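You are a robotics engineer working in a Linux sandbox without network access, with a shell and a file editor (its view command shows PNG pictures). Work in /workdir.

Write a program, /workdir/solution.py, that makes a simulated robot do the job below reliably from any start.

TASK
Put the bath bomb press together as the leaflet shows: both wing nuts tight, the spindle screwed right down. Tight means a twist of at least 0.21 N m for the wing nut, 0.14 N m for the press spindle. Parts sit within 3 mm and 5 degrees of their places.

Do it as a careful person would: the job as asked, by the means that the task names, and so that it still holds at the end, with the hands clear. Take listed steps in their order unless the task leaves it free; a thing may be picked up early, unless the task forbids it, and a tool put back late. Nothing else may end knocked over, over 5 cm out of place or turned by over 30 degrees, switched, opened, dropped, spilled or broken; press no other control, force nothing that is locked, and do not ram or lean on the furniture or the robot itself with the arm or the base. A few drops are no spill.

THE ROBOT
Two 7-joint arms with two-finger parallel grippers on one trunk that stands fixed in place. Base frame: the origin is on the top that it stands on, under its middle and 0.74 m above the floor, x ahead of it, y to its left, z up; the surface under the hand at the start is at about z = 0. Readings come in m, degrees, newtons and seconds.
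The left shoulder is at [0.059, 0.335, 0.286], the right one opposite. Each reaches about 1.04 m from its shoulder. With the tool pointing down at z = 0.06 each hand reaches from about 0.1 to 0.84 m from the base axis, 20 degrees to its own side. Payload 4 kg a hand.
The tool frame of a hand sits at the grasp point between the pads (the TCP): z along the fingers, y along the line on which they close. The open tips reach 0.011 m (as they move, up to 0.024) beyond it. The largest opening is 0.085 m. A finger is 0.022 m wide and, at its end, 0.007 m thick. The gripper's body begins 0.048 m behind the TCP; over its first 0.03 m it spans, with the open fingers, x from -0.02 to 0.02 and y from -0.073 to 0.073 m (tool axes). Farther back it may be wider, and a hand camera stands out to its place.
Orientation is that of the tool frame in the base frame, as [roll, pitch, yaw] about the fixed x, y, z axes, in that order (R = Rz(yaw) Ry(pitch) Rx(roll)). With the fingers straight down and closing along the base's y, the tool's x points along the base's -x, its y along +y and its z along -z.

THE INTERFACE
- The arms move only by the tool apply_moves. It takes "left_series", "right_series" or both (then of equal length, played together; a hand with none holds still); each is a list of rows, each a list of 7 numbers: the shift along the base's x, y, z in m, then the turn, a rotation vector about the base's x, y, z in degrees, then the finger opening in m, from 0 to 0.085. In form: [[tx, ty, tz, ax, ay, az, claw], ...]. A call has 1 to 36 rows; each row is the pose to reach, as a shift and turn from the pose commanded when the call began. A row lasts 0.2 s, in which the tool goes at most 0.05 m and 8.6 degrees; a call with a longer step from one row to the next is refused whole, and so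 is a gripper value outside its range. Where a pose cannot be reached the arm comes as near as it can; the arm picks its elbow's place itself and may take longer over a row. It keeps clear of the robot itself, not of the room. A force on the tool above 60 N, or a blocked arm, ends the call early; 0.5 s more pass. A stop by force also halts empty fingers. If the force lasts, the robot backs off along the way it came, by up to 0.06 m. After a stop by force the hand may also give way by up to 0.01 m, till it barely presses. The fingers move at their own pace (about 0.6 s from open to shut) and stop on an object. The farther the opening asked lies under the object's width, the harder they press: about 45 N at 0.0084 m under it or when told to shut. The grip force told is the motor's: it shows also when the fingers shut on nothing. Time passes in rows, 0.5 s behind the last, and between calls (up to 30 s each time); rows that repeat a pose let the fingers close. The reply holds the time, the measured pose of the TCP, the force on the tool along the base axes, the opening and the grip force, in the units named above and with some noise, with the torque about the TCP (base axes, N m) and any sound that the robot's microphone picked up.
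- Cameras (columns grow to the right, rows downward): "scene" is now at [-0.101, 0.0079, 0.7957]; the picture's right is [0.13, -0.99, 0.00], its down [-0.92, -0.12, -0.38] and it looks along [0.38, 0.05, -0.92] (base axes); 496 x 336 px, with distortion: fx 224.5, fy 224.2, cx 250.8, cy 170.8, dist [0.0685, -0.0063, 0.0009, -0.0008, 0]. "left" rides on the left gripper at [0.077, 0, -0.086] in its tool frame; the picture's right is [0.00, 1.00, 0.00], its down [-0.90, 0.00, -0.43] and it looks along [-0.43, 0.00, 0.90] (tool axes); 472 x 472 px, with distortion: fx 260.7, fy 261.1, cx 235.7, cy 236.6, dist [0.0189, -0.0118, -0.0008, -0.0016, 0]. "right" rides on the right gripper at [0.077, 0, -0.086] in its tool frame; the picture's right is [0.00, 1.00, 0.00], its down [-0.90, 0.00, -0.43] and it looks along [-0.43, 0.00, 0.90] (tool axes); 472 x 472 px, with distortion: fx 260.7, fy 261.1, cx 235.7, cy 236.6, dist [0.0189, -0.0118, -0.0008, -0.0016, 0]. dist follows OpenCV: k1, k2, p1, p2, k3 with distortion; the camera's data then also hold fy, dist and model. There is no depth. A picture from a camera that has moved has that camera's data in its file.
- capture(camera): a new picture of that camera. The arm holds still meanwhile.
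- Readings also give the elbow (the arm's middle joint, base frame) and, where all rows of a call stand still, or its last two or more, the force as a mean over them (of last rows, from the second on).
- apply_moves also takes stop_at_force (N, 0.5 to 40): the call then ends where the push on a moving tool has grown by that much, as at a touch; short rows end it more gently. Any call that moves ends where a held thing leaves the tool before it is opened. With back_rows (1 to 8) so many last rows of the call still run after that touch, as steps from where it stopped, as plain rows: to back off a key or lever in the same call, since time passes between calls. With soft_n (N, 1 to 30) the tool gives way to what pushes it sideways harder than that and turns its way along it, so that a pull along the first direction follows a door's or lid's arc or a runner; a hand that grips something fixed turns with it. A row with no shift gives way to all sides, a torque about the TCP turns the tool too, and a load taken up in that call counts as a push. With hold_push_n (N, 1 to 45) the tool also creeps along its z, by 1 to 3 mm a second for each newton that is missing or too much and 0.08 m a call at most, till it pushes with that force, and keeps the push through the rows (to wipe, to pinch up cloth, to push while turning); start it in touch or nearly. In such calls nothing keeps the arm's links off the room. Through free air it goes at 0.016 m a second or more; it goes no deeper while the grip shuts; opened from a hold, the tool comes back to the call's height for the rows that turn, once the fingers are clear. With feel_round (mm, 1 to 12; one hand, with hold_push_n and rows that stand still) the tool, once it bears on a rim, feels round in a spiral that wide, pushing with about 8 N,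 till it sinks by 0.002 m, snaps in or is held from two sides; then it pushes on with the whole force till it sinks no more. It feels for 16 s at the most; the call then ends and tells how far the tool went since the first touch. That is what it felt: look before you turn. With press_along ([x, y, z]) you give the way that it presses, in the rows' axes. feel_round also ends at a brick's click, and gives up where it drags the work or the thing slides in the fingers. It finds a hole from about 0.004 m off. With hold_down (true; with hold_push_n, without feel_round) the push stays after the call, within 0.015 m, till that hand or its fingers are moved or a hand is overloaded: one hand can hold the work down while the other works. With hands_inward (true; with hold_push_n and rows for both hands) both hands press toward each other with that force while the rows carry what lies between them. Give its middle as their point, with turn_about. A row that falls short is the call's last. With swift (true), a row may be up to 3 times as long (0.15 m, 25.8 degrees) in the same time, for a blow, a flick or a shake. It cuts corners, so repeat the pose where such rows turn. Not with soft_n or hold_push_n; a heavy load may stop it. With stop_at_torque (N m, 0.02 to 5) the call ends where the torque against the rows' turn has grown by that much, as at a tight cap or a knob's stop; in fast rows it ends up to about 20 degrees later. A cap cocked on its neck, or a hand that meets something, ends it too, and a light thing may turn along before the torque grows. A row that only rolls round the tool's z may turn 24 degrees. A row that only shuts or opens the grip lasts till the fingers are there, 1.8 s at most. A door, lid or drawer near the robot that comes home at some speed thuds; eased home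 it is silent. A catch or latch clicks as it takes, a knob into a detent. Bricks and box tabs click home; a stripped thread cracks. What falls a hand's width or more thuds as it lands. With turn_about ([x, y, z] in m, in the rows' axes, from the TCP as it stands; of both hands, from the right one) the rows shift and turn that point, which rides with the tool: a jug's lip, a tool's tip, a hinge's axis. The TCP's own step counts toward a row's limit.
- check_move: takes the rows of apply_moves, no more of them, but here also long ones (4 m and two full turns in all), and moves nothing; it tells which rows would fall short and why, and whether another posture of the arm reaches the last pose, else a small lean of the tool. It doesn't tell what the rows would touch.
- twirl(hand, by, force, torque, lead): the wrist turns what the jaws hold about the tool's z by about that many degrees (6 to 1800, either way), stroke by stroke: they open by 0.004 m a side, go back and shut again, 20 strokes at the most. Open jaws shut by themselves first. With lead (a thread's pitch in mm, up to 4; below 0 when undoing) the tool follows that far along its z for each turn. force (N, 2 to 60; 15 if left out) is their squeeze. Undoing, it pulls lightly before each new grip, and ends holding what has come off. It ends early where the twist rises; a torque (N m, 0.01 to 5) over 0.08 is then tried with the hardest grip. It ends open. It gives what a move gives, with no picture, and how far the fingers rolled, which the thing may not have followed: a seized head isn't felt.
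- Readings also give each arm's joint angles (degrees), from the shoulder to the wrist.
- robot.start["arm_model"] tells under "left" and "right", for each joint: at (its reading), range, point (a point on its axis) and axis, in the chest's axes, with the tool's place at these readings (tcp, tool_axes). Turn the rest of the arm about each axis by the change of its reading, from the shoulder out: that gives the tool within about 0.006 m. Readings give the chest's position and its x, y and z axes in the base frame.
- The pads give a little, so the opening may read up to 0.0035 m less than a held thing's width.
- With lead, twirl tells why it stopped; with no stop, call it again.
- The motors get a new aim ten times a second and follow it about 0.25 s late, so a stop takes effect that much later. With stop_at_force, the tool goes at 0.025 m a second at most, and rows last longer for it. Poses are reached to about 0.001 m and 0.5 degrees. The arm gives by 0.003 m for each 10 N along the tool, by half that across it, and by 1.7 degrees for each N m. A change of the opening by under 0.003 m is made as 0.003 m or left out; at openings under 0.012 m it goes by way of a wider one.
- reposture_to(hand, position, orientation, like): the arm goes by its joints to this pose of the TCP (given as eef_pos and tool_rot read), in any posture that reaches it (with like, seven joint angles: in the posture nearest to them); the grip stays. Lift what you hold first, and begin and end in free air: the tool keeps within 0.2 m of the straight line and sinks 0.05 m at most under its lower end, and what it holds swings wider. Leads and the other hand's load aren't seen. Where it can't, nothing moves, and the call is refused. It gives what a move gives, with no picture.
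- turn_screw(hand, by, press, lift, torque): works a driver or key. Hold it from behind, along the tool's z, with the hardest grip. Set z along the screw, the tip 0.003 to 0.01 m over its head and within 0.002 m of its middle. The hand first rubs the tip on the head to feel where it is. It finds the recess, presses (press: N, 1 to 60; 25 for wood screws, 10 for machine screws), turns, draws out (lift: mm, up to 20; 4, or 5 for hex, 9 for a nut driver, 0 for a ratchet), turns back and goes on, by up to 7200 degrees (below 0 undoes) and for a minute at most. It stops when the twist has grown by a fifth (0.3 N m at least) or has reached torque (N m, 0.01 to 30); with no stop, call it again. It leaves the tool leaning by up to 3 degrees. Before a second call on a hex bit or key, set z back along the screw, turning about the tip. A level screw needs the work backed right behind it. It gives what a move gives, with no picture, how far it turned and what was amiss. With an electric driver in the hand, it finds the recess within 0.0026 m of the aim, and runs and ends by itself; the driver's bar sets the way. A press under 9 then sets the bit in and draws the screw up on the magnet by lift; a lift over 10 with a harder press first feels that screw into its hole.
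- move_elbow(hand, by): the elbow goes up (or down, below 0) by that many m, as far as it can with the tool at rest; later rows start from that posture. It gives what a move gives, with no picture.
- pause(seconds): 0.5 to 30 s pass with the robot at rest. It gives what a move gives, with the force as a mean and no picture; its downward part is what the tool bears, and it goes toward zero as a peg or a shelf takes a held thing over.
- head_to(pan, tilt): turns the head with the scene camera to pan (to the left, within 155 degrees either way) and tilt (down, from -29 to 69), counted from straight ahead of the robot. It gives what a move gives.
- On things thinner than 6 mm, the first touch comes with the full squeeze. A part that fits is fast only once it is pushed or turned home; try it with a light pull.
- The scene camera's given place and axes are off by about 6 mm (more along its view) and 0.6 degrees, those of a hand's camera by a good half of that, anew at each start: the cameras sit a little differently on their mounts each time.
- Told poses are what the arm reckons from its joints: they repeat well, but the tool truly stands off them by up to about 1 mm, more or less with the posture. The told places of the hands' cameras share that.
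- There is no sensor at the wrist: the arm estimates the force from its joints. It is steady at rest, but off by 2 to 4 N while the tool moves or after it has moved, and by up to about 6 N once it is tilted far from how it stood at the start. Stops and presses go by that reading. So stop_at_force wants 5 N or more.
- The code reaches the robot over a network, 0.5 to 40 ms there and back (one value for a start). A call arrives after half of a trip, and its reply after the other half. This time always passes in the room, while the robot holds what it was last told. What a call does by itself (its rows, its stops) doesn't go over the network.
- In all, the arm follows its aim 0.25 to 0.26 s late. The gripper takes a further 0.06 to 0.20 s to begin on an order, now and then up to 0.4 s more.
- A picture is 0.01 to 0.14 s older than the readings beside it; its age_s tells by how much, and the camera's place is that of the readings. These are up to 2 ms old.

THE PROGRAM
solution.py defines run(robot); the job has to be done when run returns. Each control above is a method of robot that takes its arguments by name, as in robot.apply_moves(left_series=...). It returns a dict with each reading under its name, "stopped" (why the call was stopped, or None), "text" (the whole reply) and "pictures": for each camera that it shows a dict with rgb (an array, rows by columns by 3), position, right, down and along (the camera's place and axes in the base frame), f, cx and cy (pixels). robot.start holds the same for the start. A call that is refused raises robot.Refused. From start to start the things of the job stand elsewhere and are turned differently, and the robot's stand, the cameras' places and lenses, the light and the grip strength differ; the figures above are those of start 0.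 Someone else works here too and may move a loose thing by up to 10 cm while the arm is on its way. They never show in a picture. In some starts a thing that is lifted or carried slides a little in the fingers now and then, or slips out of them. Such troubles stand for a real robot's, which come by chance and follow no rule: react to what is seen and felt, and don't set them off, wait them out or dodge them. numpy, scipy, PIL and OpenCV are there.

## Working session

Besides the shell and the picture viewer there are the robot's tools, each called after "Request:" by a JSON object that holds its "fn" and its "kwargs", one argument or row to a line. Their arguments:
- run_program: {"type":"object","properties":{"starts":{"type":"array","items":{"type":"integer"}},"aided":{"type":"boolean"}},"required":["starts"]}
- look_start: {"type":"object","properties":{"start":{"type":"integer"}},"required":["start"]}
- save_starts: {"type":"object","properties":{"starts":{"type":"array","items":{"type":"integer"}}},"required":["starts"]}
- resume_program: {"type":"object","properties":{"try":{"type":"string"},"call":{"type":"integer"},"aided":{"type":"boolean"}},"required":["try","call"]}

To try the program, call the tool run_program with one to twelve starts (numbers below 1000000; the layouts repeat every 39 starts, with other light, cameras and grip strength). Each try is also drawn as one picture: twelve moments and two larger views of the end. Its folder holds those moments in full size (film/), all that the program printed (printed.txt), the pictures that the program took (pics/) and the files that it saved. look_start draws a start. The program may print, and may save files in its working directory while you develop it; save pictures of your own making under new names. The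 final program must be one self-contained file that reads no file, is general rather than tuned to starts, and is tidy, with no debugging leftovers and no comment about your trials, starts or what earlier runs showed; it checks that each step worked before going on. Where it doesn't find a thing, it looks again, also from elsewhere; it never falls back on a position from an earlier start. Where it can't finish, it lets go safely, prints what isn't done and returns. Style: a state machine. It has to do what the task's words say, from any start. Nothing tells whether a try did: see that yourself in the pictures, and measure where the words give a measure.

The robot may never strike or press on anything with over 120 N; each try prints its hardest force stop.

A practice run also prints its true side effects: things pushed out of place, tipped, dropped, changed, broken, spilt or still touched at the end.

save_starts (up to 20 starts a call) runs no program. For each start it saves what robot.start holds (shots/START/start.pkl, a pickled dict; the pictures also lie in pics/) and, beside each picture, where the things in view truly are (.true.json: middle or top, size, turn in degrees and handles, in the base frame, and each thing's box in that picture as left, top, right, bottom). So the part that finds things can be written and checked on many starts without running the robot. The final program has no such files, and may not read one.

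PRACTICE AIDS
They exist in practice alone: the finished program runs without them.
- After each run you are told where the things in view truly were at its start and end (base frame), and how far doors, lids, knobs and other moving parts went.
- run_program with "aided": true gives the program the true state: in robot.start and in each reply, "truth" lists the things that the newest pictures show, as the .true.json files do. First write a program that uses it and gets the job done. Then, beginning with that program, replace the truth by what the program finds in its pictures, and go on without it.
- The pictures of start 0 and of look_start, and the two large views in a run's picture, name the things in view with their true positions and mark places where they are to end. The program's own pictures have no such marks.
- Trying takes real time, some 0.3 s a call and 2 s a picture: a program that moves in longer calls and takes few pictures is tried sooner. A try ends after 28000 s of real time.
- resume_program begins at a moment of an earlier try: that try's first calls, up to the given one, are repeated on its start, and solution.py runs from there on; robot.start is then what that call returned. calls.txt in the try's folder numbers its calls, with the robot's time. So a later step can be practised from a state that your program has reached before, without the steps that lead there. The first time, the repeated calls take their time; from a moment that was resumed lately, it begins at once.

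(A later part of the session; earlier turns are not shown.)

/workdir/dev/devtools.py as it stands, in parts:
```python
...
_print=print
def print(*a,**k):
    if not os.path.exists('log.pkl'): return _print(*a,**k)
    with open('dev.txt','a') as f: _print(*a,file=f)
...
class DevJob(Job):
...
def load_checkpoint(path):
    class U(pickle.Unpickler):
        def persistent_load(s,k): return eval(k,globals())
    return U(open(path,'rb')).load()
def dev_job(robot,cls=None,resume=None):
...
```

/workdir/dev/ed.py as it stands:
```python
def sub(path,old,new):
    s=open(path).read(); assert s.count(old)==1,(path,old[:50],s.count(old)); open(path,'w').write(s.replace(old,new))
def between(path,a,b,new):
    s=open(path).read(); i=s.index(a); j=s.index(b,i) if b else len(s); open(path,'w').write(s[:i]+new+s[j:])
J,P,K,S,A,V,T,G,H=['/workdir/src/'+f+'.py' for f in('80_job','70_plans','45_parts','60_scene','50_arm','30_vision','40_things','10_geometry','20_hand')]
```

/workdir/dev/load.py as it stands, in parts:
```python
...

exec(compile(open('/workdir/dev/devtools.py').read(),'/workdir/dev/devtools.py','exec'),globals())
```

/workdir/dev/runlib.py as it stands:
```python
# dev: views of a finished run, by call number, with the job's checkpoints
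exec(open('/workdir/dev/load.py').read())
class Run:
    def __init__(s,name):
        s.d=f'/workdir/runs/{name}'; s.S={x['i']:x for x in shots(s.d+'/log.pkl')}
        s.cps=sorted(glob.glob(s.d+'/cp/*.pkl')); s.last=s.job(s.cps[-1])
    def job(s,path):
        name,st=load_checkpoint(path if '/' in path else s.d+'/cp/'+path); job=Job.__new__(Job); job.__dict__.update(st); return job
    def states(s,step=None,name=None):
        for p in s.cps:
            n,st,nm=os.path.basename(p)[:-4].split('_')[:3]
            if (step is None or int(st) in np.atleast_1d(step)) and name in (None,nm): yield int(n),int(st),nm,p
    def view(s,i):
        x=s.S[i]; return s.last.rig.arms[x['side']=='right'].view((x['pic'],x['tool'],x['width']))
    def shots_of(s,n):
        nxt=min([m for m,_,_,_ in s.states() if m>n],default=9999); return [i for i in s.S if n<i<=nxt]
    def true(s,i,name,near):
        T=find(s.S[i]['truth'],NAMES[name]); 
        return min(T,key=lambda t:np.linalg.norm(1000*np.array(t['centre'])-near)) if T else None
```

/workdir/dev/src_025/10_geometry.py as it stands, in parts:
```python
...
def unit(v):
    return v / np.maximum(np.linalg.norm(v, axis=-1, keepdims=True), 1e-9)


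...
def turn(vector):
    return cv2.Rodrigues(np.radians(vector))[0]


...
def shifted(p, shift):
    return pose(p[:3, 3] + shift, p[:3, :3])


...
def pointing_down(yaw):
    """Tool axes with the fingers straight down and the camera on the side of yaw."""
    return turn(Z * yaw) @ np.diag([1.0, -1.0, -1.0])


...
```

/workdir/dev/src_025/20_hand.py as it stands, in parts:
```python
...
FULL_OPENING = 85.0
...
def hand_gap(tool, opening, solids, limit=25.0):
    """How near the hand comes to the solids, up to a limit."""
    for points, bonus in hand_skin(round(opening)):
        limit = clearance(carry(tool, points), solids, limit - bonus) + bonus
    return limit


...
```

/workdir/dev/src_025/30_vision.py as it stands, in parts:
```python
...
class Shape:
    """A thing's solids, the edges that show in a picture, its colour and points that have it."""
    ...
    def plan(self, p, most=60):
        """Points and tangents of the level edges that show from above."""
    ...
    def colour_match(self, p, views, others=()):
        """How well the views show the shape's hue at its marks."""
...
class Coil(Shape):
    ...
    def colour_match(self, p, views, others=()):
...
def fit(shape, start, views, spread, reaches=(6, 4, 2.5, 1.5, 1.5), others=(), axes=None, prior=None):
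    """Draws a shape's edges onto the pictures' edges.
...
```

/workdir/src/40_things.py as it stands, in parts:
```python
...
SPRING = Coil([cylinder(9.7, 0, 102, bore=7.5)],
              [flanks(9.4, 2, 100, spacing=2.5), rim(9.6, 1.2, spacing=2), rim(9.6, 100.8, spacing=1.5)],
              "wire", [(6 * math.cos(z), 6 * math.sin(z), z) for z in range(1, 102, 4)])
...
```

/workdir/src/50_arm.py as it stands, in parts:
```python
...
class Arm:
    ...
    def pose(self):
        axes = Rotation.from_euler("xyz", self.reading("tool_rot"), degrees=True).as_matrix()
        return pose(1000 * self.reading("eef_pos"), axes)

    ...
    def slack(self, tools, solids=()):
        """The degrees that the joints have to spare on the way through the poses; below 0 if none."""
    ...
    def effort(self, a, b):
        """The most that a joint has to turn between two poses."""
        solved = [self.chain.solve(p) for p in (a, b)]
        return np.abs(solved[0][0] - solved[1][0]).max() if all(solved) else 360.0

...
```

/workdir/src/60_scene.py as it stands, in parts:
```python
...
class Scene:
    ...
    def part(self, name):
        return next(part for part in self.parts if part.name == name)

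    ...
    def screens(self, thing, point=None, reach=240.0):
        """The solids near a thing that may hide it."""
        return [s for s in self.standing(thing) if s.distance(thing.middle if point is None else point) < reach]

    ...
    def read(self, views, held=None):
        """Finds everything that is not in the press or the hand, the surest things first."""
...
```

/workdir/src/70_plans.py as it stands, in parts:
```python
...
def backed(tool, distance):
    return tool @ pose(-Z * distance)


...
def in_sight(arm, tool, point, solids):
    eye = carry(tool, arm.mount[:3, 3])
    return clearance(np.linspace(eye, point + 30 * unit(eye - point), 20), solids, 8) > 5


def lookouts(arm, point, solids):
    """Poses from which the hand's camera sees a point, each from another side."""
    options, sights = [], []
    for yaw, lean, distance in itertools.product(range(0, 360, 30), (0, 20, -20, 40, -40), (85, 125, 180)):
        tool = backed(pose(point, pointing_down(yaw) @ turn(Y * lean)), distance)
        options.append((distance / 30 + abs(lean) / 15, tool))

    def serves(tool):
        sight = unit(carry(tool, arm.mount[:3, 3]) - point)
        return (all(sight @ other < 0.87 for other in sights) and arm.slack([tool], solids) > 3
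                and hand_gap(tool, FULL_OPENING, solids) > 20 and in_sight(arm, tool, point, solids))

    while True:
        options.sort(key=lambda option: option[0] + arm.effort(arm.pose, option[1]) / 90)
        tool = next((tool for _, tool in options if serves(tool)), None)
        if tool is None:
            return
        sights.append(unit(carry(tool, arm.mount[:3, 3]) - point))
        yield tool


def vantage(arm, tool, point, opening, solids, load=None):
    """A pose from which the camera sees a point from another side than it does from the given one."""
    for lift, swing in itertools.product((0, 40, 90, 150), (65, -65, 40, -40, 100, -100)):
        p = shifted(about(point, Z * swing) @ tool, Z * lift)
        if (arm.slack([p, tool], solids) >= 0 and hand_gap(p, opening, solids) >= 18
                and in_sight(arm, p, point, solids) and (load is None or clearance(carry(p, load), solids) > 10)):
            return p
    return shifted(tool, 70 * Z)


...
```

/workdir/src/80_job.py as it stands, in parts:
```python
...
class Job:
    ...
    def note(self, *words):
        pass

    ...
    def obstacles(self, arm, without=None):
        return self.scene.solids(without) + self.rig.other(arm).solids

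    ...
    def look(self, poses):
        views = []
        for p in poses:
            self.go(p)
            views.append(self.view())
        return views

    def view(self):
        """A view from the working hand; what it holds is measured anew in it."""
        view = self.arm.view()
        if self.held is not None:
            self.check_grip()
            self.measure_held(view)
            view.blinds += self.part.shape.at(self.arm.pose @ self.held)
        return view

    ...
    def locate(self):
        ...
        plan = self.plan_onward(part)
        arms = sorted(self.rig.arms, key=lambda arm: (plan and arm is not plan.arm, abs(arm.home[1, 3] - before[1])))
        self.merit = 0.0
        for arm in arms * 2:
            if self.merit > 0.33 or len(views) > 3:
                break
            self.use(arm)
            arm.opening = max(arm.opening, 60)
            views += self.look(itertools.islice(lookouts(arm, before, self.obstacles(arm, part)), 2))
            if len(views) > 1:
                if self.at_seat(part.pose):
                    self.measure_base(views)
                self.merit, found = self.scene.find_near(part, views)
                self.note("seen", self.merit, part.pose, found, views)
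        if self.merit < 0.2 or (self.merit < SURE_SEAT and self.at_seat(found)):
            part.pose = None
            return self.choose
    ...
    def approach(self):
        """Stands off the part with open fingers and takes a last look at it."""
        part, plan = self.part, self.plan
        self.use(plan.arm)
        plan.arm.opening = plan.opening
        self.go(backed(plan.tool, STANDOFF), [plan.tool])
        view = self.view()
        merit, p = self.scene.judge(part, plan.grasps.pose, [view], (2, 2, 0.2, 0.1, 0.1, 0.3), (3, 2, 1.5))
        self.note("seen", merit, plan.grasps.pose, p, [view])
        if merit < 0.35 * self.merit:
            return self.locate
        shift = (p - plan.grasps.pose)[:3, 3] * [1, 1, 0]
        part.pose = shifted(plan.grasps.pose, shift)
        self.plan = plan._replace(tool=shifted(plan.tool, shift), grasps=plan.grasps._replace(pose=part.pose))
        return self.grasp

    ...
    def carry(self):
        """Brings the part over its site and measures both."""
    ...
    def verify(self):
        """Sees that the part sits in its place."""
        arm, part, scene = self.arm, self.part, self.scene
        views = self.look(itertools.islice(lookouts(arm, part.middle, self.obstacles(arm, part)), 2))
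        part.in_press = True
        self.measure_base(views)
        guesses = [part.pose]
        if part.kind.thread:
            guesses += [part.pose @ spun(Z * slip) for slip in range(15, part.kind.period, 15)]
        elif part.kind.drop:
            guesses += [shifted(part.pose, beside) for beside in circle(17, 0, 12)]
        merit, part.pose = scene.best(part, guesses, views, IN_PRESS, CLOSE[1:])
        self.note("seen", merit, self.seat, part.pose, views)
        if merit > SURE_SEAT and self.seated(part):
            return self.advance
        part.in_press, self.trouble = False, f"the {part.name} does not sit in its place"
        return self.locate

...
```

Request:
{"fn": "run_program", "kwargs": {
  "starts": [19,4,7,22,26,33],
  "aided": true
}}

```text
start 19: the program ran to its end; ended at 1461 s after 829 calls; force stops 0; side effects: none; picture: runs/026_start19/film.png
truly, at the start (base frame, m): press base middle [0.31, -0.027, 0.085], turned -40.0 degrees; riser ring middle [0.316, 0.181, 0.015], turned -73.0 degrees; lower die middle [0.286, 0.353, 0.027], turned -40.0 degrees; mould sleeve middle [0.431, 0.227, 0.039], turned 30.0 degrees; upper die middle [0.267, 0.255, 0.032], turned 145.0 degrees; press platen middle [0.182, -0.315, 0.024], turned -77.0 degrees; cross bar middle [0.246, -0.301, 0.029], turned -77.0 degrees; return spring middle [0.381, 0.285, 0.059], turned -73.0 degrees; return spring middle [0.359, 0.357, 0.059], turned -73.0 degrees; press spindle middle [0.352, -0.365, 0.028], turned -34.0 degrees; wing nut middle [0.325, -0.238, 0.007], turned -102.0 degrees; wing nut middle [0.393, -0.199, 0.007], turned 142.0 degrees; leaflet middle [0.602, -0.068, 0.133], turned -85.0 degrees; bar and nut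 board middle [0.241, -0.302, 0.021], turned -77.0 degrees; die and spring board middle [0.338, 0.272, 0.018], turned -73.0 degrees
truly, at the end (base frame, m): press base middle [0.309, -0.027, 0.085], turned -40.0 degrees; riser ring middle [0.31, -0.027, 0.023], turned -88.0 degrees; mould sleeve middle [0.31, -0.027, 0.061], turned -65.0 degrees; upper die middle [0.311, -0.027, 0.092], turned 141.0 degrees; press platen middle [0.31, -0.026, 0.122], turned -40.0 degrees; cross bar middle [0.309, -0.026, 0.151], turned -41.0 degrees; return spring middle [0.256, 0.019, 0.067], turned -89.0 degrees; return spring middle [0.363, -0.072, 0.067], turned -106.0 degrees; press spindle middle [0.309, -0.026, 0.165], turned -130.0 degrees; wing nut middle [0.363, -0.072, 0.166], turned -163.0 degrees; wing nut middle [0.256, 0.019, 0.166], turned 149.0 degrees; bar and nut board middle [0.272, -0.301, 0.021], turned -77.0 degrees; die and spring board middle [0.338, 0.272, 0.018], turned -73.0 degrees

start 4: the program ran to its end; ended at 1173 s after 684 calls; force stops 0; side effects: none; picture: runs/026_start4/film.png
truly, at the start (base frame, m): press base middle [0.265, -0.039, 0.085], turned 165.0 degrees; riser ring middle [0.256, 0.187, 0.015], turned -149.0 degrees; lower die middle [0.343, 0.267, 0.027], turned -107.0 degrees; mould sleeve middle [0.434, 0.146, 0.036], turned -137.0 degrees; upper die middle [0.246, 0.277, 0.028], turned -79.0 degrees; press platen middle [0.199, -0.29, 0.024], turned -102.0 degrees; cross bar middle [0.262, -0.303, 0.029], turned -102.0 degrees; return spring middle [0.395, 0.252, 0.059], turned -99.0 degrees; return spring middle [0.406, 0.326, 0.059], turned -99.0 degrees; press spindle middle [0.442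, -0.262, 0.021], turned -17.0 degrees; wing nut middle [0.327, -0.235, 0.014], turned 85.0 degrees; wing nut middle [0.342, -0.288, 0.015], turned 74.0 degrees; leaflet middle [0.591, -0.054, 0.133], turned -90.0 degrees; bar and nut board middle [0.257, -0.302, 0.021], turned -102.0 degrees; die and spring board middle [0.35, 0.259, 0.018], turned -99.0 degrees
truly, at the end (base frame, m): press base middle [0.265, -0.039, 0.085], turned 165.0 degrees; riser ring middle [0.266, -0.04, 0.023], turned -143.0 degrees; mould sleeve middle [0.266, -0.039, 0.061], turned 165.0 degrees; upper die middle [0.267, -0.04, 0.092], turned -80.0 degrees; press platen middle [0.265, -0.039, 0.122], turned -15.0 degrees; cross bar middle [0.265, -0.038, 0.151], turned -15.0 degrees; return spring middle [0.333, -0.058, 0.067], turned -94.0 degrees; return spring middle [0.198, -0.021, 0.067], turned -101.0 degrees; press spindle middle [0.265, -0.038, 0.165], turned -120.0 degrees; wing nut middle [0.333, -0.057, 0.166], turned -167.0 degrees; wing nut middle [0.198, -0.021, 0.166], turned 170.0 degrees; bar and nut board middle [0.257, -0.302, 0.021], turned -102.0 degrees; die and spring board middle [0.35, 0.259, 0.018], turned -99.0 degrees

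start 7: the program ran to its end; ended at 1355 s after 764 calls; force stops 0; side effects: none; picture: runs/026_start7/film.png
truly, at the start (base frame, m): press base middle [0.29, -0.072, 0.085], turned 71.0 degrees; riser ring middle [0.193, 0.107, 0.015], turned -24.0 degrees; lower die middle [0.383, 0.241, 0.023], turned 78.0 degrees; mould sleeve middle [0.187, 0.231, 0.039], turned -156.0 degrees; upper die middle [0.303, 0.313, 0.028], turned 74.0 degrees; press platen middle [0.197, -0.35, 0.024], turned -91.0 degrees; cross bar middle [0.262, -0.351, 0.029], turned -91.0 degrees; return spring middle [0.321, 0.174, 0.059], turned -89.0 degrees; return spring middle [0.321, 0.249, 0.059], turned -89.0 degrees; press spindle middle [0.415, -0.433, 0.021], turned -82.0 degrees; wing nut middle [0.387, -0.245, 0.007], turned 141.0 degrees; wing nut middle [0.308, -0.359, 0.015], turned -96.0 degrees; leaflet middle [0.548, -0.143, 0.133], turned -97.0 degrees; bar and nut board middle [0.257, -0.351, 0.021], turned -91.0 degrees; die and spring board middle [0.276, 0.173, 0.018], turned -89.0 degrees
truly, at the end (base frame, m): press base middle [0.29, -0.072, 0.085], turned 72.0 degrees; riser ring middle [0.291, -0.072, 0.023], turned 11.0 degrees; mould sleeve middle [0.29, -0.074, 0.061], turned 165.0 degrees; upper die middle [0.29, -0.074, 0.092], turned 150.0 degrees; press platen middle [0.291, -0.072, 0.122], turned -108.0 degrees; cross bar middle [0.291, -0.072, 0.151], turned -108.0 degrees; return spring middle [0.313, -0.005, 0.067], turned -83.0 degrees; return spring middle [0.268, -0.139, 0.067], turned -102.0 degrees; press spindle middle [0.291, -0.072, 0.165], turned -123.0 degrees; wing nut middle [0.312, -0.006, 0.166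], turned 143.0 degrees; wing nut middle [0.268, -0.139, 0.166], turned 175.0 degrees; bar and nut board middle [0.281, -0.353, 0.021], turned -91.0 degrees

start 22: the program ran to its end; ended at 1480 s after 848 calls; force stops 0; side effects: none; picture: runs/026_start22/film.png
truly, at the start (base frame, m): press base middle [0.228, 0.122, 0.085], turned -94.0 degrees; riser ring middle [0.291, 0.283, 0.015], turned -66.0 degrees; lower die middle [0.212, 0.431, 0.027], turned 102.0 degrees; mould sleeve middle [0.393, 0.285, 0.035], turned -76.0 degrees; upper die middle [0.321, 0.516, 0.028], turned 154.0 degrees; press platen middle [0.234, -0.141, 0.024], turned -87.0 degrees; cross bar middle [0.298, -0.137, 0.029], turned -87.0 degrees; return spring middle [0.333, 0.375, 0.059], turned -93.0 degrees; return spring middle [0.336, 0.45, 0.059], turned -93.0 degrees; press spindle middle [0.375, -0.261, 0.028], turned -158.0 degrees; wing nut middle [0.352, -0.029, 0.014], turned 150.0 degrees; wing nut middle [0.388, -0.102, 0.007], turned -158.0 degrees; leaflet middle [0.534, 0.019, 0.133], turned -85.0 degrees; bar and nut board middle [0.293, -0.138, 0.021], turned -87.0 degrees; die and spring board middle [0.288, 0.377, 0.018], turned -93.0 degrees
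truly, at the end (base frame, m): press base middle [0.229, 0.122, 0.085], turned -94.0 degrees; riser ring middle [0.228, 0.122, 0.023], turned -82.0 degrees; mould sleeve middle [0.229, 0.122, 0.061], turned -146.0 degrees; upper die middle [0.228, 0.121, 0.092], turned -93.0 degrees; press platen middle [0.229, 0.121, 0.122], turned -94.0 degrees; cross bar middle [0.229, 0.122, 0.151], turned -94.0 degrees; return spring middle [0.224, 0.052, 0.067], turned -90.0 degrees; return spring middle [0.234, 0.192, 0.067], turned -91.0 degrees; press spindle middle [0.229, 0.122, 0.165], turned 131.0 degrees; wing nut middle [0.234, 0.192, 0.166], turned 171.0 degrees; wing nut middle [0.224, 0.052, 0.166], turned -42.0 degrees; die and spring board middle [0.288, 0.377, 0.018], turned -93.0 degrees

start 26: the program ran to its end; ended at 1254 s after 688 calls; force stops 0; side effects: none; picture: runs/026_start26/film.png
truly, at the start (base frame, m): press base middle [0.256, 0.029, 0.085], turned 127.0 degrees; riser ring middle [0.328, 0.28, 0.012], turned -109.0 degrees; lower die middle [0.324, 0.376, 0.024], turned 10.0 degrees; mould sleeve middle [0.183, 0.328, 0.039], turned 71.0 degrees; upper die middle [0.202, 0.415, 0.032], turned -11.0 degrees; press platen middle [0.212, -0.254, 0.024], turned -80.0 degrees; cross bar middle [0.276, -0.243, 0.029], turned -80.0 degrees; return spring middle [0.266, 0.296, 0.059], turned -90.0 degrees; return spring middle [0.266, 0.371, 0.059], turned -90.0 degrees; press spindle middle [0.369, -0.388, 0.015], turned 157.0 degrees; wing nut middle [0.33, -0.195, 0.015], turned -26.0 degrees; wing nut middle [0.368, -0.24, 0.007], turned -155.0 degrees; leaflet middle [0.518, 0.127, 0.133], turned -90.0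 degrees; bar and nut board middle [0.271, -0.244, 0.021], turned -80.0 degrees; die and spring board middle [0.221, 0.296, 0.018], turned -90.0 degrees
truly, at the end (base frame, m): press base middle [0.255, 0.029, 0.085], turned 127.0 degrees; riser ring middle [0.255, 0.029, 0.023], turned -161.0 degrees; mould sleeve middle [0.257, 0.029, 0.061], turned 65.0 degrees; upper die middle [0.256, 0.029, 0.092], turned 1.0 degrees; press platen middle [0.256, 0.029, 0.122], turned -53.0 degrees; cross bar middle [0.256, 0.029, 0.151], turned -53.0 degrees; return spring middle [0.298, -0.027, 0.067], turned -98.0 degrees; return spring middle [0.214, 0.085, 0.067], turned -138.0 degrees; press spindle middle [0.256, 0.029, 0.165], turned -53.0 degrees; wing nut middle [0.297, -0.027, 0.166], turned 154.0 degrees; wing nut middle [0.214, 0.085, 0.166], turned -45.0 degrees; die and spring board middle [0.221, 0.295, 0.018], turned -90.0 degrees; bar and nut board middle [0.271, -0.245, 0.021], turned -80.0 degrees

start 33: the program ran to its end; ended at 1238 s after 716 calls; force stops 0; side effects: none; picture: runs/026_start33/film.png
truly, at the start (base frame, m): press base middle [0.278, -0.006, 0.085], turned 170.0 degrees; riser ring middle [0.238, 0.166, 0.014], turned 135.0 degrees; lower die middle [0.372, 0.34, 0.024], turned 127.0 degrees; mould sleeve middle [0.345, 0.222, 0.039], turned 77.0 degrees; upper die middle [0.192, 0.249, 0.032], turned 112.0 degrees; press platen middle [0.179, -0.22, 0.024], turned -94.0 degrees; cross bar middle [0.244, -0.224, 0.029], turned -94.0 degrees; return spring middle [0.315, 0.297, 0.059], turned -84.0 degrees; return spring middle [0.308, 0.372, 0.059], turned -84.0 degrees; press spindle middle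 [0.325, -0.361, 0.015], turned -85.0 degrees; wing nut middle [0.338, -0.127, 0.009], turned -96.0 degrees; wing nut middle [0.338, -0.201, 0.007], turned -46.0 degrees; leaflet middle [0.527, -0.042, 0.133], turned -99.0 degrees; bar and nut board middle [0.239, -0.224, 0.021], turned -94.0 degrees
truly, at the end (base frame, m): press base middle [0.278, -0.006, 0.085], turned 170.0 degrees; riser ring middle [0.279, -0.006, 0.023], turned 108.0 degrees; mould sleeve middle [0.278, -0.006, 0.061], turned 18.0 degrees; press platen middle [0.278, -0.006, 0.122], turned 170.0 degrees; cross bar middle [0.279, -0.006, 0.151], turned -10.0 degrees; return spring middle [0.347, -0.019, 0.067], turned -96.0 degrees; return spring middle [0.21, 0.006, 0.067], turned -84.0 degrees; press spindle middle [0.279, -0.006, 0.165], turned 50.0 degrees; wing nut middle [0.209, 0.007, 0.166], turned 5.0 degrees; wing nut middle [0.347, -0.018, 0.166], turned -168.0 degrees; die and spring board middle [0.27, 0.293, 0.018], turned -84.0 degrees
```

```bash
cd /workdir && cat > dev/ev.py <<'EOF'
# short list of the unusual events of runs, with the last screw strokes
import sys,re,glob
for run in sys.argv[1:]:
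  for d in sorted(glob.glob(f'/workdir/runs/{run}*')):
    L=open(d+'/dev.txt').read().split('\n'); ev=[]; hd=''; cur=[]; sc=[]; loc={}
    for l in L:
        if l.startswith('['):
            if cur: sc.append(f'{hd}:{len(cur)} '+' '.join(cur[-3:]))
            cur=[]; w=l.replace('[','').replace(']','').split(); n=w[0]; hd=w[3]+w[4][:3]; last=l
            if w[4] in('nudge','make_room','lower','hand_over') or (w[4]=='survey' and n!='0'): ev.append(f'{n}:{hd}')
            loc[w[3]]=loc.get(w[3],0)+1
        t=l.strip()
        if t.startswith('SETBACK'): ev.append(f'{n}:{hd}!{t[8:60]}')
        elif t.startswith(('DETOUR','REFUSED','SOUND')): ev.append(f'{n}:{t[:40]}')
        elif t.startswith('felt'): ev.append(f'{n}:{hd} felt')
        elif 'left the tool' in t: ev.append(f'{n}:{hd} SLIP')
        elif t.startswith('stop') and 'torque grew' not in t and 'sank' not in t: ev.append(f'{n}:{t[:90]}')
        m=re.match(r'(seen|held|base|guide|block) ([\d.]+)',t)
        if m and float(m[2])<.33: ev.append(f'{n}:{hd} {m[1]}{m[2]}')
        m=re.match(r'stroke (\S+) (\S+) (\S+)',t)
        if m: s=f'{float(m[1]):.0f}/{float(m[2]):.1f}'
        m=re.match(r'twist (\S+)',t)
        if m: cur.append(s+'/T'+m[1])
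    print('==',d.split('/')[-1],last,'states',list(loc.values())); print('  ','; '.join(ev)); print('  ',' | '.join(sc))
EOF
python3 dev/ev.py 026_
```

```text
== 026_start19 [827 t=1455 cpu=168] 11 finish spindle states [10, 16, 9, 9, 9, 9, 13, 12, 16, 16, 21, 2]
   83:1car SLIP; 83:1car!the left arm did not arrive; 87:1sur; 161:DETOUR; 287:5ins felt; 309:6mak; 318:6sur; 409:7ins felt; 409:7ins felt; 409:7ins!the cross bar did not go home; 455:8han; 584:9han; 708:10car held0.31
   8scr:15 180/-0.0/T-0.01 66/-0.2/T0.38 6/-0.2/T0.49 | 9scr:14 180/-0.0/T0.01 62/-0.2/T0.29 13/-0.2/T0.47 | 10scr:13 180/0.4/T0.06 179/-0.5/T0.34 0/-0.5/T0.93
== 026_start22 [846 t=1474 cpu=185] 11 finish spindle states [10, 16, 9, 9, 10, 11, 9, 9, 16, 18, 21, 2]
   41:0app seen0.26; 84:1car SLIP; 84:1car!the left arm did not arrive; 88:1sur; 182:2ins felt; 228:4loc seen0.17; 242:4app seen0.18; 264:4ver seen0.06; 271:4loc seen0.10; 285:5loc seen0.15; 301:5app seen0.11; 306:5loc seen0.19; 320:5app seen0.19; 336:5ins felt; 346:5ver seen0.29; 433:8han; 575:9han; 610:9car held0.29; 610:9car!the wing nut does not lie in the fingers as it shoul
   8scr:17 26/-0.2/T0.23 12/-0.2/T0.44 8/-0.2/T0.64 | 9scr:17 9/-0.2/T0.27 12/-0.2/T0.35 14/-0.2/T0.58 | 10scr:13 180/0.4/T0.07 180/-0.5/T0.16 1/-0.5/T0.88
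== 026_start26 [686 t=1249 cpu=111] 11 finish spindle states [10, 9, 9, 9, 9, 9, 9, 9, 16, 16, 15, 2]
   207:5app seen0.26; 221:5ins felt; 319:8han; 443:9han; 454:DETOUR; 565:DETOUR; 577:10app seen0.32
   8scr:14 180/-0.0/T0.01 64/-0.2/T0.46 8/-0.2/T0.5 | 9scr:16 13/-0.1/T0.21 7/-0.2/T0.41 18/-0.2/T0.51 | 10scr:14 180/0.4/T0.0 176/-0.5/T0.19 4/-0.5/T0.78
== 026_start33 [714 t=1233 cpu=110] 11 finish spindle states [10, 9, 9, 9, 9, 9, 9, 9, 16, 16, 21, 2]
   325:8han; 457:9han
   8scr:16 11/-0.1/T0.2 15/-0.2/T0.39 7/-0.2/T0.54 | 9scr:14 180/-0.0/T-0.02 53/-0.1/T0.18 16/-0.2/T0.5 | 10scr:13 181/0.4/T0.01 179/-0.5/T0.09 1/-0.5/T1.0
== 026_start4 [682 t=1168 cpu=100] 11 finish spindle states [10, 9, 9, 9, 9, 9, 9, 9, 16, 16, 15, 2]
   192:4ins felt; 320:8han; 448:9han; 582:10car block0.00
   8scr:15 48/-0.1/T0.19 14/-0.2/T0.37 10/-0.2/T0.55 | 9scr:15 54/-0.1/T0.22 13/-0.2/T0.41 14/-0.2/T0.61 | 10scr:13 180/0.4/T0.01 179/-0.5/T0.21 2/-0.5/T0.79
== 026_start7 [762 t=1351 cpu=131] 11 finish spindle states [10, 9, 9, 9, 9, 9, 13, 9, 16, 16, 21, 2]
   124:2ins felt; 223:5ins felt; 247:6mak; 256:6sur; 378:8han; 506:9han; 653:10app seen0.27
   8scr:15 54/-0.1/T0.19 10/-0.2/T0.4 7/-0.2/T0.48 | 9scr:15 44/-0.1/T0.15 20/-0.2/T0.37 9/-0.2/T0.52 | 10scr:13 180/0.4/T0.03 177/-0.5/T0.29 3/-0.5/T0.81
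```

```bash
cd /workdir && python3 dev/show.py 026_start22 4 5 | cut -c1-1300; python3 dev/show.py 026_start19 7 7 | cut -c1-1300;  python3 dev/show.py 026_start4 10 10 | cut -c1-900; cat dev/m.py
```

```text
== 026_start22

4 LOC spring [228 t343] seen 0.17 e[-0.3 0.4 -0.0] t0.0/0 seen 0.44 e[-0.2 0.4 -0.0] t0.0/0 plan left cost 6.4 w 20 lean 0 yaw 40 to base True |appr242 seen 0.18 e[-0.4 0.2 -0.0] t0.0/0 |gras247 gripped 19.1 21.7 |carr252 held 0.77 held 0.53 base 0.53 |inse258 inserted -0.1 [-0.3 -0.2] [-0.7 -0.4 0.] |rele262 |veri264 base 0.60 seen 0.06 e[0. -0.1 -0.1] t0.2/0
4 LOC spring [271 t411] base 0.59 seen 0.10 e[0.0 -0.1 -1.5] t0.0/0 base 0.64 seen 0.37 e[-0.1 -0.2 -1.6] t0.0/0 |adva285
5 LOC spring [285 t436] seen 0.15 e[0.8 1.7 0.6] t5.2/0 seen 0.43 e[0.2 -0.0 0.] t0.0/0 plan left cost 8.3 w 20 lean 0 yaw 40 to base True |appr301 seen 0.11 e[-1.2 -0.8 0.0] t0.0/0
5 LOC spring [306 t475] seen 0.19 e[-0.0 0.2 14.9] t0.0/0 seen 0.43 e[0.0 0.2 -0.] t0.0/0 plan left cost 8.3 w 20 lean 0 yaw 60 to base True |appr320 seen 0.19 e[-0.5 -1.3 -0.0] t0.0/0 |gras325 gripped 19.5 21.6 |carr330 held 0.60 e[-9.4 -0.4 -1.1] t14.9/1 held 0.65 e[0.3 -0.9 -4.6] t15.9/15 base 0.57 |inse336 inserted 104.3 [0.1 -0.1] [-0.7 -0.4 1.7] felt [-1.7 -2.1 24.2] inserted 0.6 [-0.8 -2.2] [-2.6 -5.7 1.7] |rele344 |veri346 base 0.54 seen 0.29 e[-0.3 0.2 0.7] t0.2/0 |adva352
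== 026_start19

7 LOC cross bar [388 t579] seen 0.81 e[0.0 0.6 -0.0] t0.0/0 plan left cost 3.5 w 30 lean 0 yaw -78 to base True |appr395 seen 0.83 e[0.1 0.0 -0.1] t0.0/0 |gras398 gripped 30.0 39.1 |carr403 held 0.80 held 0.80 base 0.76 |inse409 inserted 5.3 [-0.0 -0.2] [0.6 0.8 -1.6] felt [-0.5 0.1 4.6] inserted 4.6 [-0.6 0.1] [2.5 -0.6 1.2] felt [0.4 -0.4 4.4] inserted 4.4 [0.6 -0.4] [-1.8 -0.7 -1.1] SETBACK the cross bar did not go home |reco420 |carr420 held 0.79 e[0.0 0.1 0.2] t0.7/0 held 0.85 base 0.76 |inse426 inserted 1.4 [-0.2 0.0] [0.3 0. -1.] |rele431 |veri433 base 0.80 seen 0.71 e[0.3 0.4 -0.9] t0.2/0 |adva439
== 026_start4

10 LOC spindle [565 t914] seen 0.48 e[-0.1 -0.4 -1.1] t90.0/90 plan right cost 25.1 w 48 lean 45 yaw -108 to bar board False |appr573 seen 0.61 e[0.8 1.4 -0.9] t89.9/90 |gras577 gripped 47.7 20.0 |carr582 held 0.53 held 0.56 block 0.0 |inse589 inserted -1.7 [-0.3 -0.7] [-1.1 -1.5 2.2] |rele595
10 LOC spindle [597 t960] seen 0.54 e[-0.3 -0.6 -1.1] t0.0/0 plan right cost 4.6 w 41 lean 0 yaw -81 to base True |appr603 seen 0.60 e[-0.1 -0.5 -1.1] t0.0/0 |gras606 gripped 41.5 22.3 |carr611 held 0.45 held 0.49 base 0.85 guide 0.63 |inse617 inserted 0.1 [0.9 -0.2] [1.9 -0.1 9.] |scre619 180@9.1F7 180@8.2 180@7.4 180@6.5 181@5.6 180@4.8 180@3.9 180@3.0 180@2.1 180@1.2 180@0.4 179@-0.5(0.21) TQ 2@-0.5(0.79) |veri675 base 0.85 seen 0.59 e[0.2 -0.4 -0.9] t0.3/0 |adva682
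# m.py RUN pattern... : montage of fits -> /tmp/m.jpg
import sys,glob,cv2,numpy as np
run=sys.argv[1]; lo,hi=int(sys.argv[2]),int(sys.argv[3]); what=sys.argv[4] if len(sys.argv)>4 else ''
T=[]
for f in sorted(glob.glob(f'/workdir/runs/{run}/fits/*{what}.jpg')):
    n=int(f.split('/')[-1][:4])
    if lo<=n<=hi:
        im=cv2.imread(f)
        for k in range(im.shape[1]//300):
            t=im[:,300*k:300*k+300].copy(); cv2.putText(t,f.split('/')[-1][:-4],(3,14),0,.45,(0,255,255),1); T.append(t)
T=T[:15]; W=5 if len(T)>8 else min(4,len(T)); T+=[0*T[0]]*(-len(T)%W)
cv2.imwrite('/tmp/m.jpg',np.vstack([np.hstack(T[i:i+W]) for i in range(0,len(T),W)]))
```

```bash
cd /workdir && python3 dev/m.py 026_start22 228 290 seen
```

```text
(no output)
```

View /tmp/m.jpg

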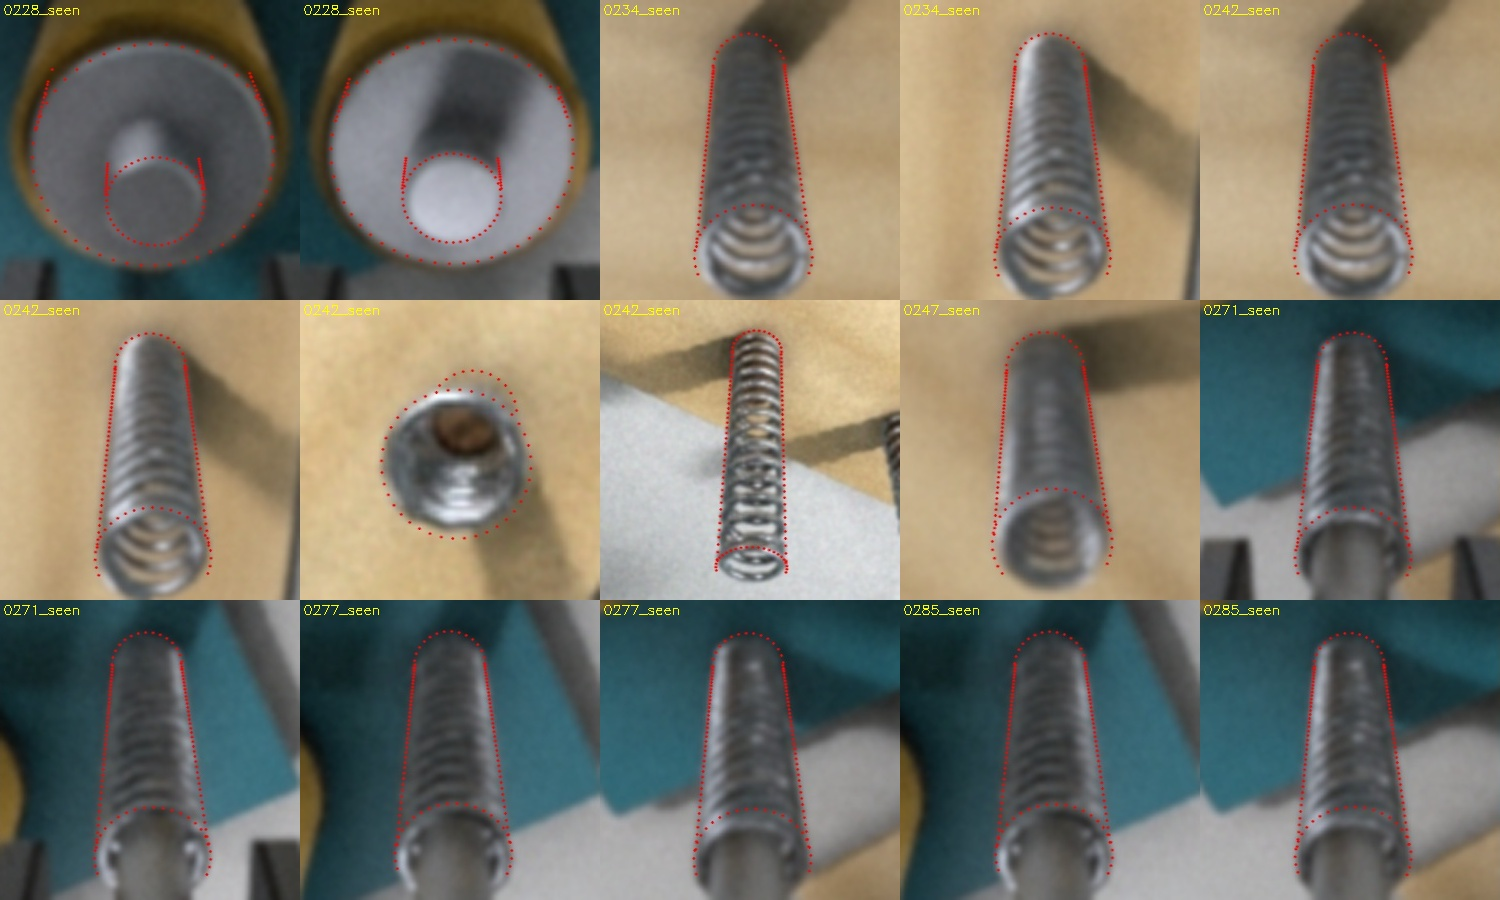

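```bash
cd /workdir && cat > /tmp/q.py <<'EOF'
exec(open('/workdir/dev/runlib.py').read())
rows=[]
for name in sorted(os.path.basename(d) for d in glob.glob('/workdir/runs/02[56]_*')):
    R=Run(name); o=[]
    for n,st,nm,p in R.states([4,5]):
        if nm not in('locate','verify'): continue
        for i in R.shots_of(n):
            v=R.view(i); job=R.job(p)
            if job.part.pose is None: continue
            t=R.true(i,'spring',job.part.middle)
            if not t or t['tilt']>5: continue
            P=pose(1000*np.array(t['centre'])-SPRING.middle); others=job.scene.screens(job.part,carry(P,SPRING.middle))
            f=fit(SPRING,P,[v],(1.5,1.5,.5,.3,.3,1),(3,2,1.5),others)
            a=Shape.colour_match(SPRING,f.pose,[v],others); b=SPRING.colour_match(f.pose,[v],others)
            ang=np.degrees(np.arccos(unit(v.eye-carry(P,SPRING.middle))[2]))
            rows.append((ang,f.support,a,b/max(a,.01),nm=='verify')); o.append(f'{nm[0]}{ang:.0f}:{f.support:.2f}*{a:.1f}*{b/max(a,.01):.2f}')
    _print(name[4:],' '.join(o[:8]))
r=np.array(rows)
for lo,hi in((0,15),(15,30),(30,42),(42,90)):
    m=(r[:,0]>=lo)&(r[:,0]<hi)
    if m.any(): _print(lo,hi,m.sum(),'support',np.percentile(r[m,1],[0,20,50]),'hue',np.percentile(r[m,2],[0,20,50]),'coil',np.percentile(r[m,3],[0,20,50]))
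EOF
python3 /tmp/q.py
```

```text
Traceback (most recent call last):
  File "/tmp/q.py", line 12, in <module>
    P=pose(1000*np.array(t['centre'])-SPRING.middle); others=job.scene.screens(job.part,carry(P,SPRING.middle))
                                                             ~~~~~~~~~~~~~~~~~^^^^^^^^^^^^^^^^^^^^^^^^^^^^^^^^^
  File "/workdir/src/60_scene.py", line 84, in screens
    return [s for s in self.standing(thing) if s.distance(thing.middle if point is None else point) < reach]
                       ~~~~~~~~~~~~~^^^^^^^
  File "/workdir/src/60_scene.py", line 71, in standing
    return [*TRUNK, *(s for thing in self.fixtures + self.parts if thing is not without for s in thing.solids)]
                                     ^^^^^^^^^^^^^
AttributeError: 'Scene' object has no attribute 'fixtures'
```

```bash
cd /workdir && python3 - <<'EOF'
exec(open('/workdir/dev/ed.py').read())
sub('/workdir/dev/devtools.py','''    return U(open(path,'rb')).load()''','''    name,d=U(open(path,'rb')).load(); sc=d['scene']; sc.fixtures=[sc.base,sc.leaflet,sc.bar_board,sc.die_board]; d.setdefault('drawn',{'base'})
    return name,d''')
EOF
python3 /tmp/q.py
```

```text
start10 l24:0.69*0.9*1.14 l25:0.61*1.0*1.18 v24:0.62*0.7*1.15 v24:0.66*0.8*1.14 l25:0.71*0.9*1.18 l24:0.81*1.0*1.18 v44:0.54*0.9*1.34 v44:0.71*0.8*1.34
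start16 l24:0.80*0.9*1.12 l24:0.64*0.9*1.14 v24:0.73*0.8*1.16 v24:0.78*0.9*1.12 l25:0.71*0.9*1.14 l24:0.67*1.0*1.02 v24:0.53*0.8*0.75 v24:0.65*0.6*1.15
start18 l25:0.80*1.0*1.17 l25:0.78*1.0*1.17 v25:0.68*0.9*1.17 v25:0.75*0.8*1.18 l24:0.63*1.0*1.15 l25:0.84*1.0*1.16 v45:0.68*0.9*1.34 v45:0.61*0.8*1.34
start19 l25:0.80*0.9*1.09 l24:0.66*0.9*1.09 v25:0.63*0.8*1.10 v25:0.80*0.9*1.10 l25:0.77*0.9*1.14 l25:0.67*1.0*1.12 v24:0.52*0.9*1.11 v25:0.65*0.6*1.12
start2 l24:0.77*0.9*1.14 l24:0.57*1.0*1.03 v25:0.65*0.7*1.18 v24:0.74*0.8*1.15 l23:0.55*0.9*1.09 l24:0.82*0.9*1.10 l23:0.63*0.9*0.97 l23:0.41*0.9*1.10
start3 l24:0.46*0.6*0.49 l26:0.80*0.8*0.81 v26:0.75*0.2*0.59 v25:0.71*0.6*0.53 l25:0.69*0.4*0.49 l25:0.74*0.6*0.48 l24:0.62*0.9*1.06 l25:0.57*0.8*1.12
start4 l25:0.85*0.9*1.11 l25:0.69*1.0*1.12 l23:0.59*0.9*1.06 l25:0.83*0.9*1.16 l24:0.86*0.9*1.12 l25:0.65*1.0*1.13 l24:0.64*1.0*1.09 l25:0.82*0.9*1.13
start7 l24:0.49*0.8*1.09 l24:0.69*0.9*0.56 v25:0.61*0.9*1.16 v24:0.56*0.0*0.00 l24:0.60*1.0*1.13 l25:0.83*1.0*1.14 v24:0.62*0.4*1.10 v24:0.58*0.7*1.15
start19 l24:0.78*0.9*1.08 l24:0.67*0.9*1.10 v25:0.68*0.8*1.13 v24:0.83*0.4*1.09 l24:0.81*0.9*1.08 l24:0.75*1.0*1.10 v25:0.55*0.7*1.13 v24:0.58*0.9*1.06
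start22 l22:0.73*0.6*0.40 l23:0.57*0.8*0.55 l5:0.34*0.8*0.70 l44:0.70*0.9*1.34 v23:0.66*0.4*0.32 v23:0.60*0.2*0.34 l23:0.61*0.5*0.39 l23:0.68*0.5*0.34
start26 l25:0.80*0.9*1.16 l25:0.75*1.0*1.15 v25:0.78*0.9*1.16 v25:0.81*0.5*1.18 l45:0.49*0.9*1.27 l45:0.59*1.0*1.34 v25:0.72*0.5*0.79 v25:0.75*0.5*0.72
start33 l25:0.79*0.8*1.16 l25:0.68*1.0*1.15 v24:0.61*0.6*1.08 v24:0.58*0.7*1.15 l25:0.57*1.0*1.16 l26:0.80*1.0*1.19 v25:0.81*0.1*0.48 v25:0.65*0.6*1.16
start4 l24:0.83*0.9*1.11 l24:0.75*1.0*1.04 v24:0.60*0.7*1.05 v25:0.57*0.8*1.13 l24:0.72*1.0*1.08 l24:0.84*1.0*1.10 v25:0.81*0.5*1.12 v25:0.65*0.7*1.14
start7 l24:0.71*0.8*1.16 l24:0.74*1.0*0.97 v24:0.62*0.8*0.99 v24:0.56*0.8*1.14 l24:0.61*0.9*1.11 l24:0.73*0.9*0.57 v25:0.60*0.0*0.00 v24:0.57*0.9*1.12
0 15 3 support [0.34 0.36 0.38] hue [0.79 0.8  0.8 ] coil [0.7 0.7 0.7]
15 30 125 support [0.39 0.6  0.68] hue [0.   0.6  0.83] coil [0.   0.65 1.1 ]
42 90 10 support [0.47 0.53 0.6 ] hue [0.8  0.86 0.93] coil [1.27 1.34 1.34]
```

```bash
cd /workdir && sed -n 1,125p src/30_vision.py
```

```text
# ---------------------------------------------------------------- pictures and model fitting

def ramp(value, low, high):
    return np.clip((value - low) / (high - low), 0, 1)


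def sample(image, pixels):
    """The image's values at the pixels, between pixel centres too."""
    flat = pixels.reshape(-1, 2).astype(np.float32)
    count = len(flat)
    flat = np.resize(flat, (count // 1024 + 1, 1024, 2))
    values = cv2.remap(image, flat, None, cv2.INTER_LINEAR, borderMode=cv2.BORDER_REPLICATE)
    return values.reshape(-1, *image.shape[2:])[:count].reshape(*pixels.shape[:-1], *image.shape[2:])


def told_camera(picture):
    return pose(1000 * np.array(picture["position"]),
                np.array([picture["right"], picture["down"], picture["along"]]).T)


def white_of(picture):
    """The colour of the bare table, which fills most of the picture's middle."""
    height, width = picture["rgb"].shape[:2]
    pixels = picture["rgb"][height // 6:height * 5 // 6, width // 6:width * 5 // 6]
    pixels = pixels.reshape(-1, 3).astype(float) + 1
    pixels = pixels[pixels.sum(1) > np.median(pixels.sum(1))]
    tints = pixels / pixels.sum(1, keepdims=True)
    plain = np.abs(tints - np.median(tints, 0)).sum(1)
    return np.median(pixels[plain <= np.median(plain)], 0)


def hue_map(rgb, name):
    red, green, blue = cv2.split(cv2.GaussianBlur(rgb, (0, 0), 0.6))
    light = (red + green + blue) / 3
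    warm = (red - blue) / (red + blue + 0.06)
    golden = (green - blue) / (green + blue + 0.05)
    grey = ramp(np.abs(warm), 0.24, 0.12)
    if name == "teal":
        return ramp((green + blue - 2 * red) / (green + blue + 2 * red + 0.12), 0.08, 0.2)
    if name == "yellow":
        return ramp(golden, 0.28, 0.4) * ramp(warm, 0.2, 0.3)
    if name == "brass":
        around = cv2.medianBlur((255 * np.clip(golden, 0.1, 0.24)).astype(np.uint8), 41) / np.float32(255)
        return ramp(golden - around, 0.04, 0.14) * ramp(warm, 0.15, 0.25)
    if name == "wood":
        return ramp(warm, 0.10, 0.18) * ramp(golden, 0.42, 0.32)
    if name == "dark":
        return grey * ramp(light, 0.52, 0.38)
    if name == "wire":
        disc = cv2.getStructuringElement(cv2.MORPH_ELLIPSE, (7, 7))
        ridges = [cv2.GaussianBlur(cv2.morphologyEx(rgb.mean(-1), kind, disc), (0, 0), 2.2)
                  for kind in (cv2.MORPH_TOPHAT, cv2.MORPH_BLACKHAT)]
        return ramp(np.minimum(*ridges) / (cv2.GaussianBlur(light, (0, 0), 2) + 0.5), 0.007, 0.028)
    return grey * ramp(light, 0.15, 0.3)


class View:
    """A white-balanced picture with its camera's pose and the solids that block it."""

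    def __init__(self, picture, camera, white, blinds=()):
        self.camera, self.eye, self.blinds = camera, camera[:3, 3], list(blinds)
        self.focal = np.array([picture["f"], picture.get("fy", picture["f"])])
        self.centre = np.array([picture["cx"], picture["cy"]])
        self.lens = np.array(picture.get("dist", np.zeros(5)), float)
        self.hues = {}
        self.size = np.array(picture["rgb"].shape[1::-1])
        self.rgb = cv2.GaussianBlur((picture["rgb"] / white).astype(np.float32), (0, 0), 0.6)

    def moved(self, motion):
        """The same view in another frame."""
        other = copy.copy(self)
        other.camera = motion @ self.camera
        other.eye, other.blinds = other.camera[:3, 3], [solid.at(motion) for solid in self.blinds]
        return other

    def project(self, points):
        local = (points - self.eye) @ self.camera[:3, :3]
        depth = np.maximum(local[..., 2], 1.0)
        u, v = (np.clip(local[..., k] / depth, -1.6, 1.6) for k in (0, 1))
        k1, k2, p1, p2 = self.lens[:4]
        square = u * u + v * v
        gain = 1 + square * (k1 + k2 * square)
        return np.stack([u * gain + 2 * p1 * u * v + p2 * (square + 2 * u * u),
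                         v * gain + 2 * p2 * u * v + p1 * (square + 2 * v * v)], -1) * self.focal + self.centre

    def within(self, pixels, border=3):
        return ((pixels > border) & (pixels < self.size - 1 - border)).all(-1)

    def unblocked(self):
        """A mask of the pixels that the blinds leave free."""
        mask = np.ones(self.size[::-1], np.uint8)
        for solid in self.blinds:
            cv2.fillConvexPoly(mask, cv2.convexHull(self.project(solid.skin(15)).astype(np.int32)), 0)
        return cv2.erode(mask, np.ones((7, 7)))

    def free(self, pixels):
        return self.within(pixels) & (sample(self.unblocked, pixels) > 0)

    def across(self, points, tangents):
        """The pixels of edge points and the picture's directions across the edges there."""
        pixels = self.project(points)
        along = unit(self.project(points + 0.2 * tangents) - pixels)
        return pixels, np.stack([along[..., 1], -along[..., 0]], -1)

    def hue(self, name):
        """How much each pixel looks like a kind of surface, from 0 to 1."""
        if name not in self.hues:
            self.hues[name] = hue_map(self.rgb, name)
        return self.hues[name]

    def edge_near(self, pixels, normals, reach, hue):
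        """For each pixel the offset along its normal to the likeliest edge, and that edge's clarity."""
        offsets = np.arange(-reach - 2, reach + 2.01, 0.5)
        lines = pixels[:, None] + normals[:, None] * offsets[:, None]
        side = normals[:, None, ::-1] * [1, -1]
        profile = sum(sample(self.rgb, lines + k * side) for k in (-1, 0, 1)) / 3
        slope = np.linalg.norm(profile[:, 3:-1] - profile[:, 1:-3], axis=-1)
        clarity = slope[:, 2:-2] / (profile[:, 4:-4].mean(-1) + 0.25)
        merit = np.sqrt(clarity) * np.exp(-0.5 * (offsets[4:-4] / reach) ** 2)
        if hue not in ("steel", "wood", "wire"):
            member = sample(self.hue(hue), lines)
            merit *= 0.4 + np.abs(member[:, 8:] - member[:, :-8])
        merit *= (slope[:, 2:-2] >= slope[:, 1:-3]) & (slope[:, 2:-2] > slope[:, 3:-1])
        rows, best = np.arange(len(pixels)), merit.argmax(1)
```

```bash
cd /workdir && cat > /tmp/e.py <<'EOF'
exec(open('/workdir/dev/ed.py').read())
between(P,'def lookouts(','def vantage(','''def lookouts(arm, part, solids):
    """Poses from which the hand's camera sees a part, each from another side; a spring's turns show best aslant."""
    point, options, sights = part.middle, [], []

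    def sight(tool):
        return unit(carry(tool, arm.mount[:3, 3]) - point)

    def serves(tool):
        return (all(sight(tool) @ other < 0.87 for other in sights) and arm.slack([tool], solids) > 3
                and hand_gap(tool, FULL_OPENING, solids) > 20 and in_sight(arm, tool, point, solids))

    for yaw, lean, distance in itertools.product(range(0, 360, 30), (0, 20, -20, 40, -40), (85, 125, 180)):
        tool = backed(pose(point, pointing_down(yaw) @ turn(Y * lean)), distance)
        end_on = part.shape is SPRING and abs(sight(tool) @ part.pose[:3, 2]) > 0.8
        options.append((distance / 30 + abs(lean) / 15 + 4 * end_on, tool))
    while True:
        options.sort(key=lambda option: option[0] + arm.effort(arm.pose, option[1]) / 90)
        tool = next((tool for _, tool in options if serves(tool)), None)
        if tool is None:
            return
        sights.append(sight(tool))
        yield tool


''')
sub(J,'''    def view(self):
''','''    def inspect(self):
        """Two close views of the part."""
        return self.look(itertools.islice(lookouts(self.arm, self.part, self.obstacles(self.arm, self.part)), 2))

    def view(self):
''')
sub(J,'views += self.look(itertools.islice(lookouts(arm, before, self.obstacles(arm, part)), 2))','views += self.inspect()')
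sub(J,'''        arm, part, scene = self.arm, self.part, self.scene
        views = self.look(itertools.islice(lookouts(arm, part.middle, self.obstacles(arm, part)), 2))
''','''        part, scene, views = self.part, self.scene, self.inspect()
''')
between(J,'        view = self.view()\n        merit, p = self.scene.judge','        part.pose = shifted(plan.grasps.pose, shift)','''        views, screens = [self.view()], self.scene.screens(part)
        found = fit(part.shape, plan.grasps.pose, views, (2, 2, 0.2, 0.1, 0.1, 0.3), (3, 2, 1.5), screens)
        self.note("seen", found.support, plan.grasps.pose, found.pose, views)
        if found.support < 0.45 and found.support * part.shape.colour_match(found.pose, views, screens) < 0.35 * self.merit:
            return self.locate
        shift = (found.pose - plan.grasps.pose)[:3, 3] * [1, 1, 0]
''')
EOF
python3 /tmp/e.py; grep -n "lookouts" dev/*.py src/*.py | grep -v "^dev/src" | cut -c1-120; python3 dev/m.py 026_start4 580 597
```

```text
dev/e6.py:7:        ps=lookouts(arm,part.middle,job.obstacles(arm,part)); n=[]
src/70_plans.py:303:def lookouts(arm, part, solids):
src/80_job.py:74:        return self.look(itertools.islice(lookouts(self.arm, self.part, self.obstacles(self.arm, self.p
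```

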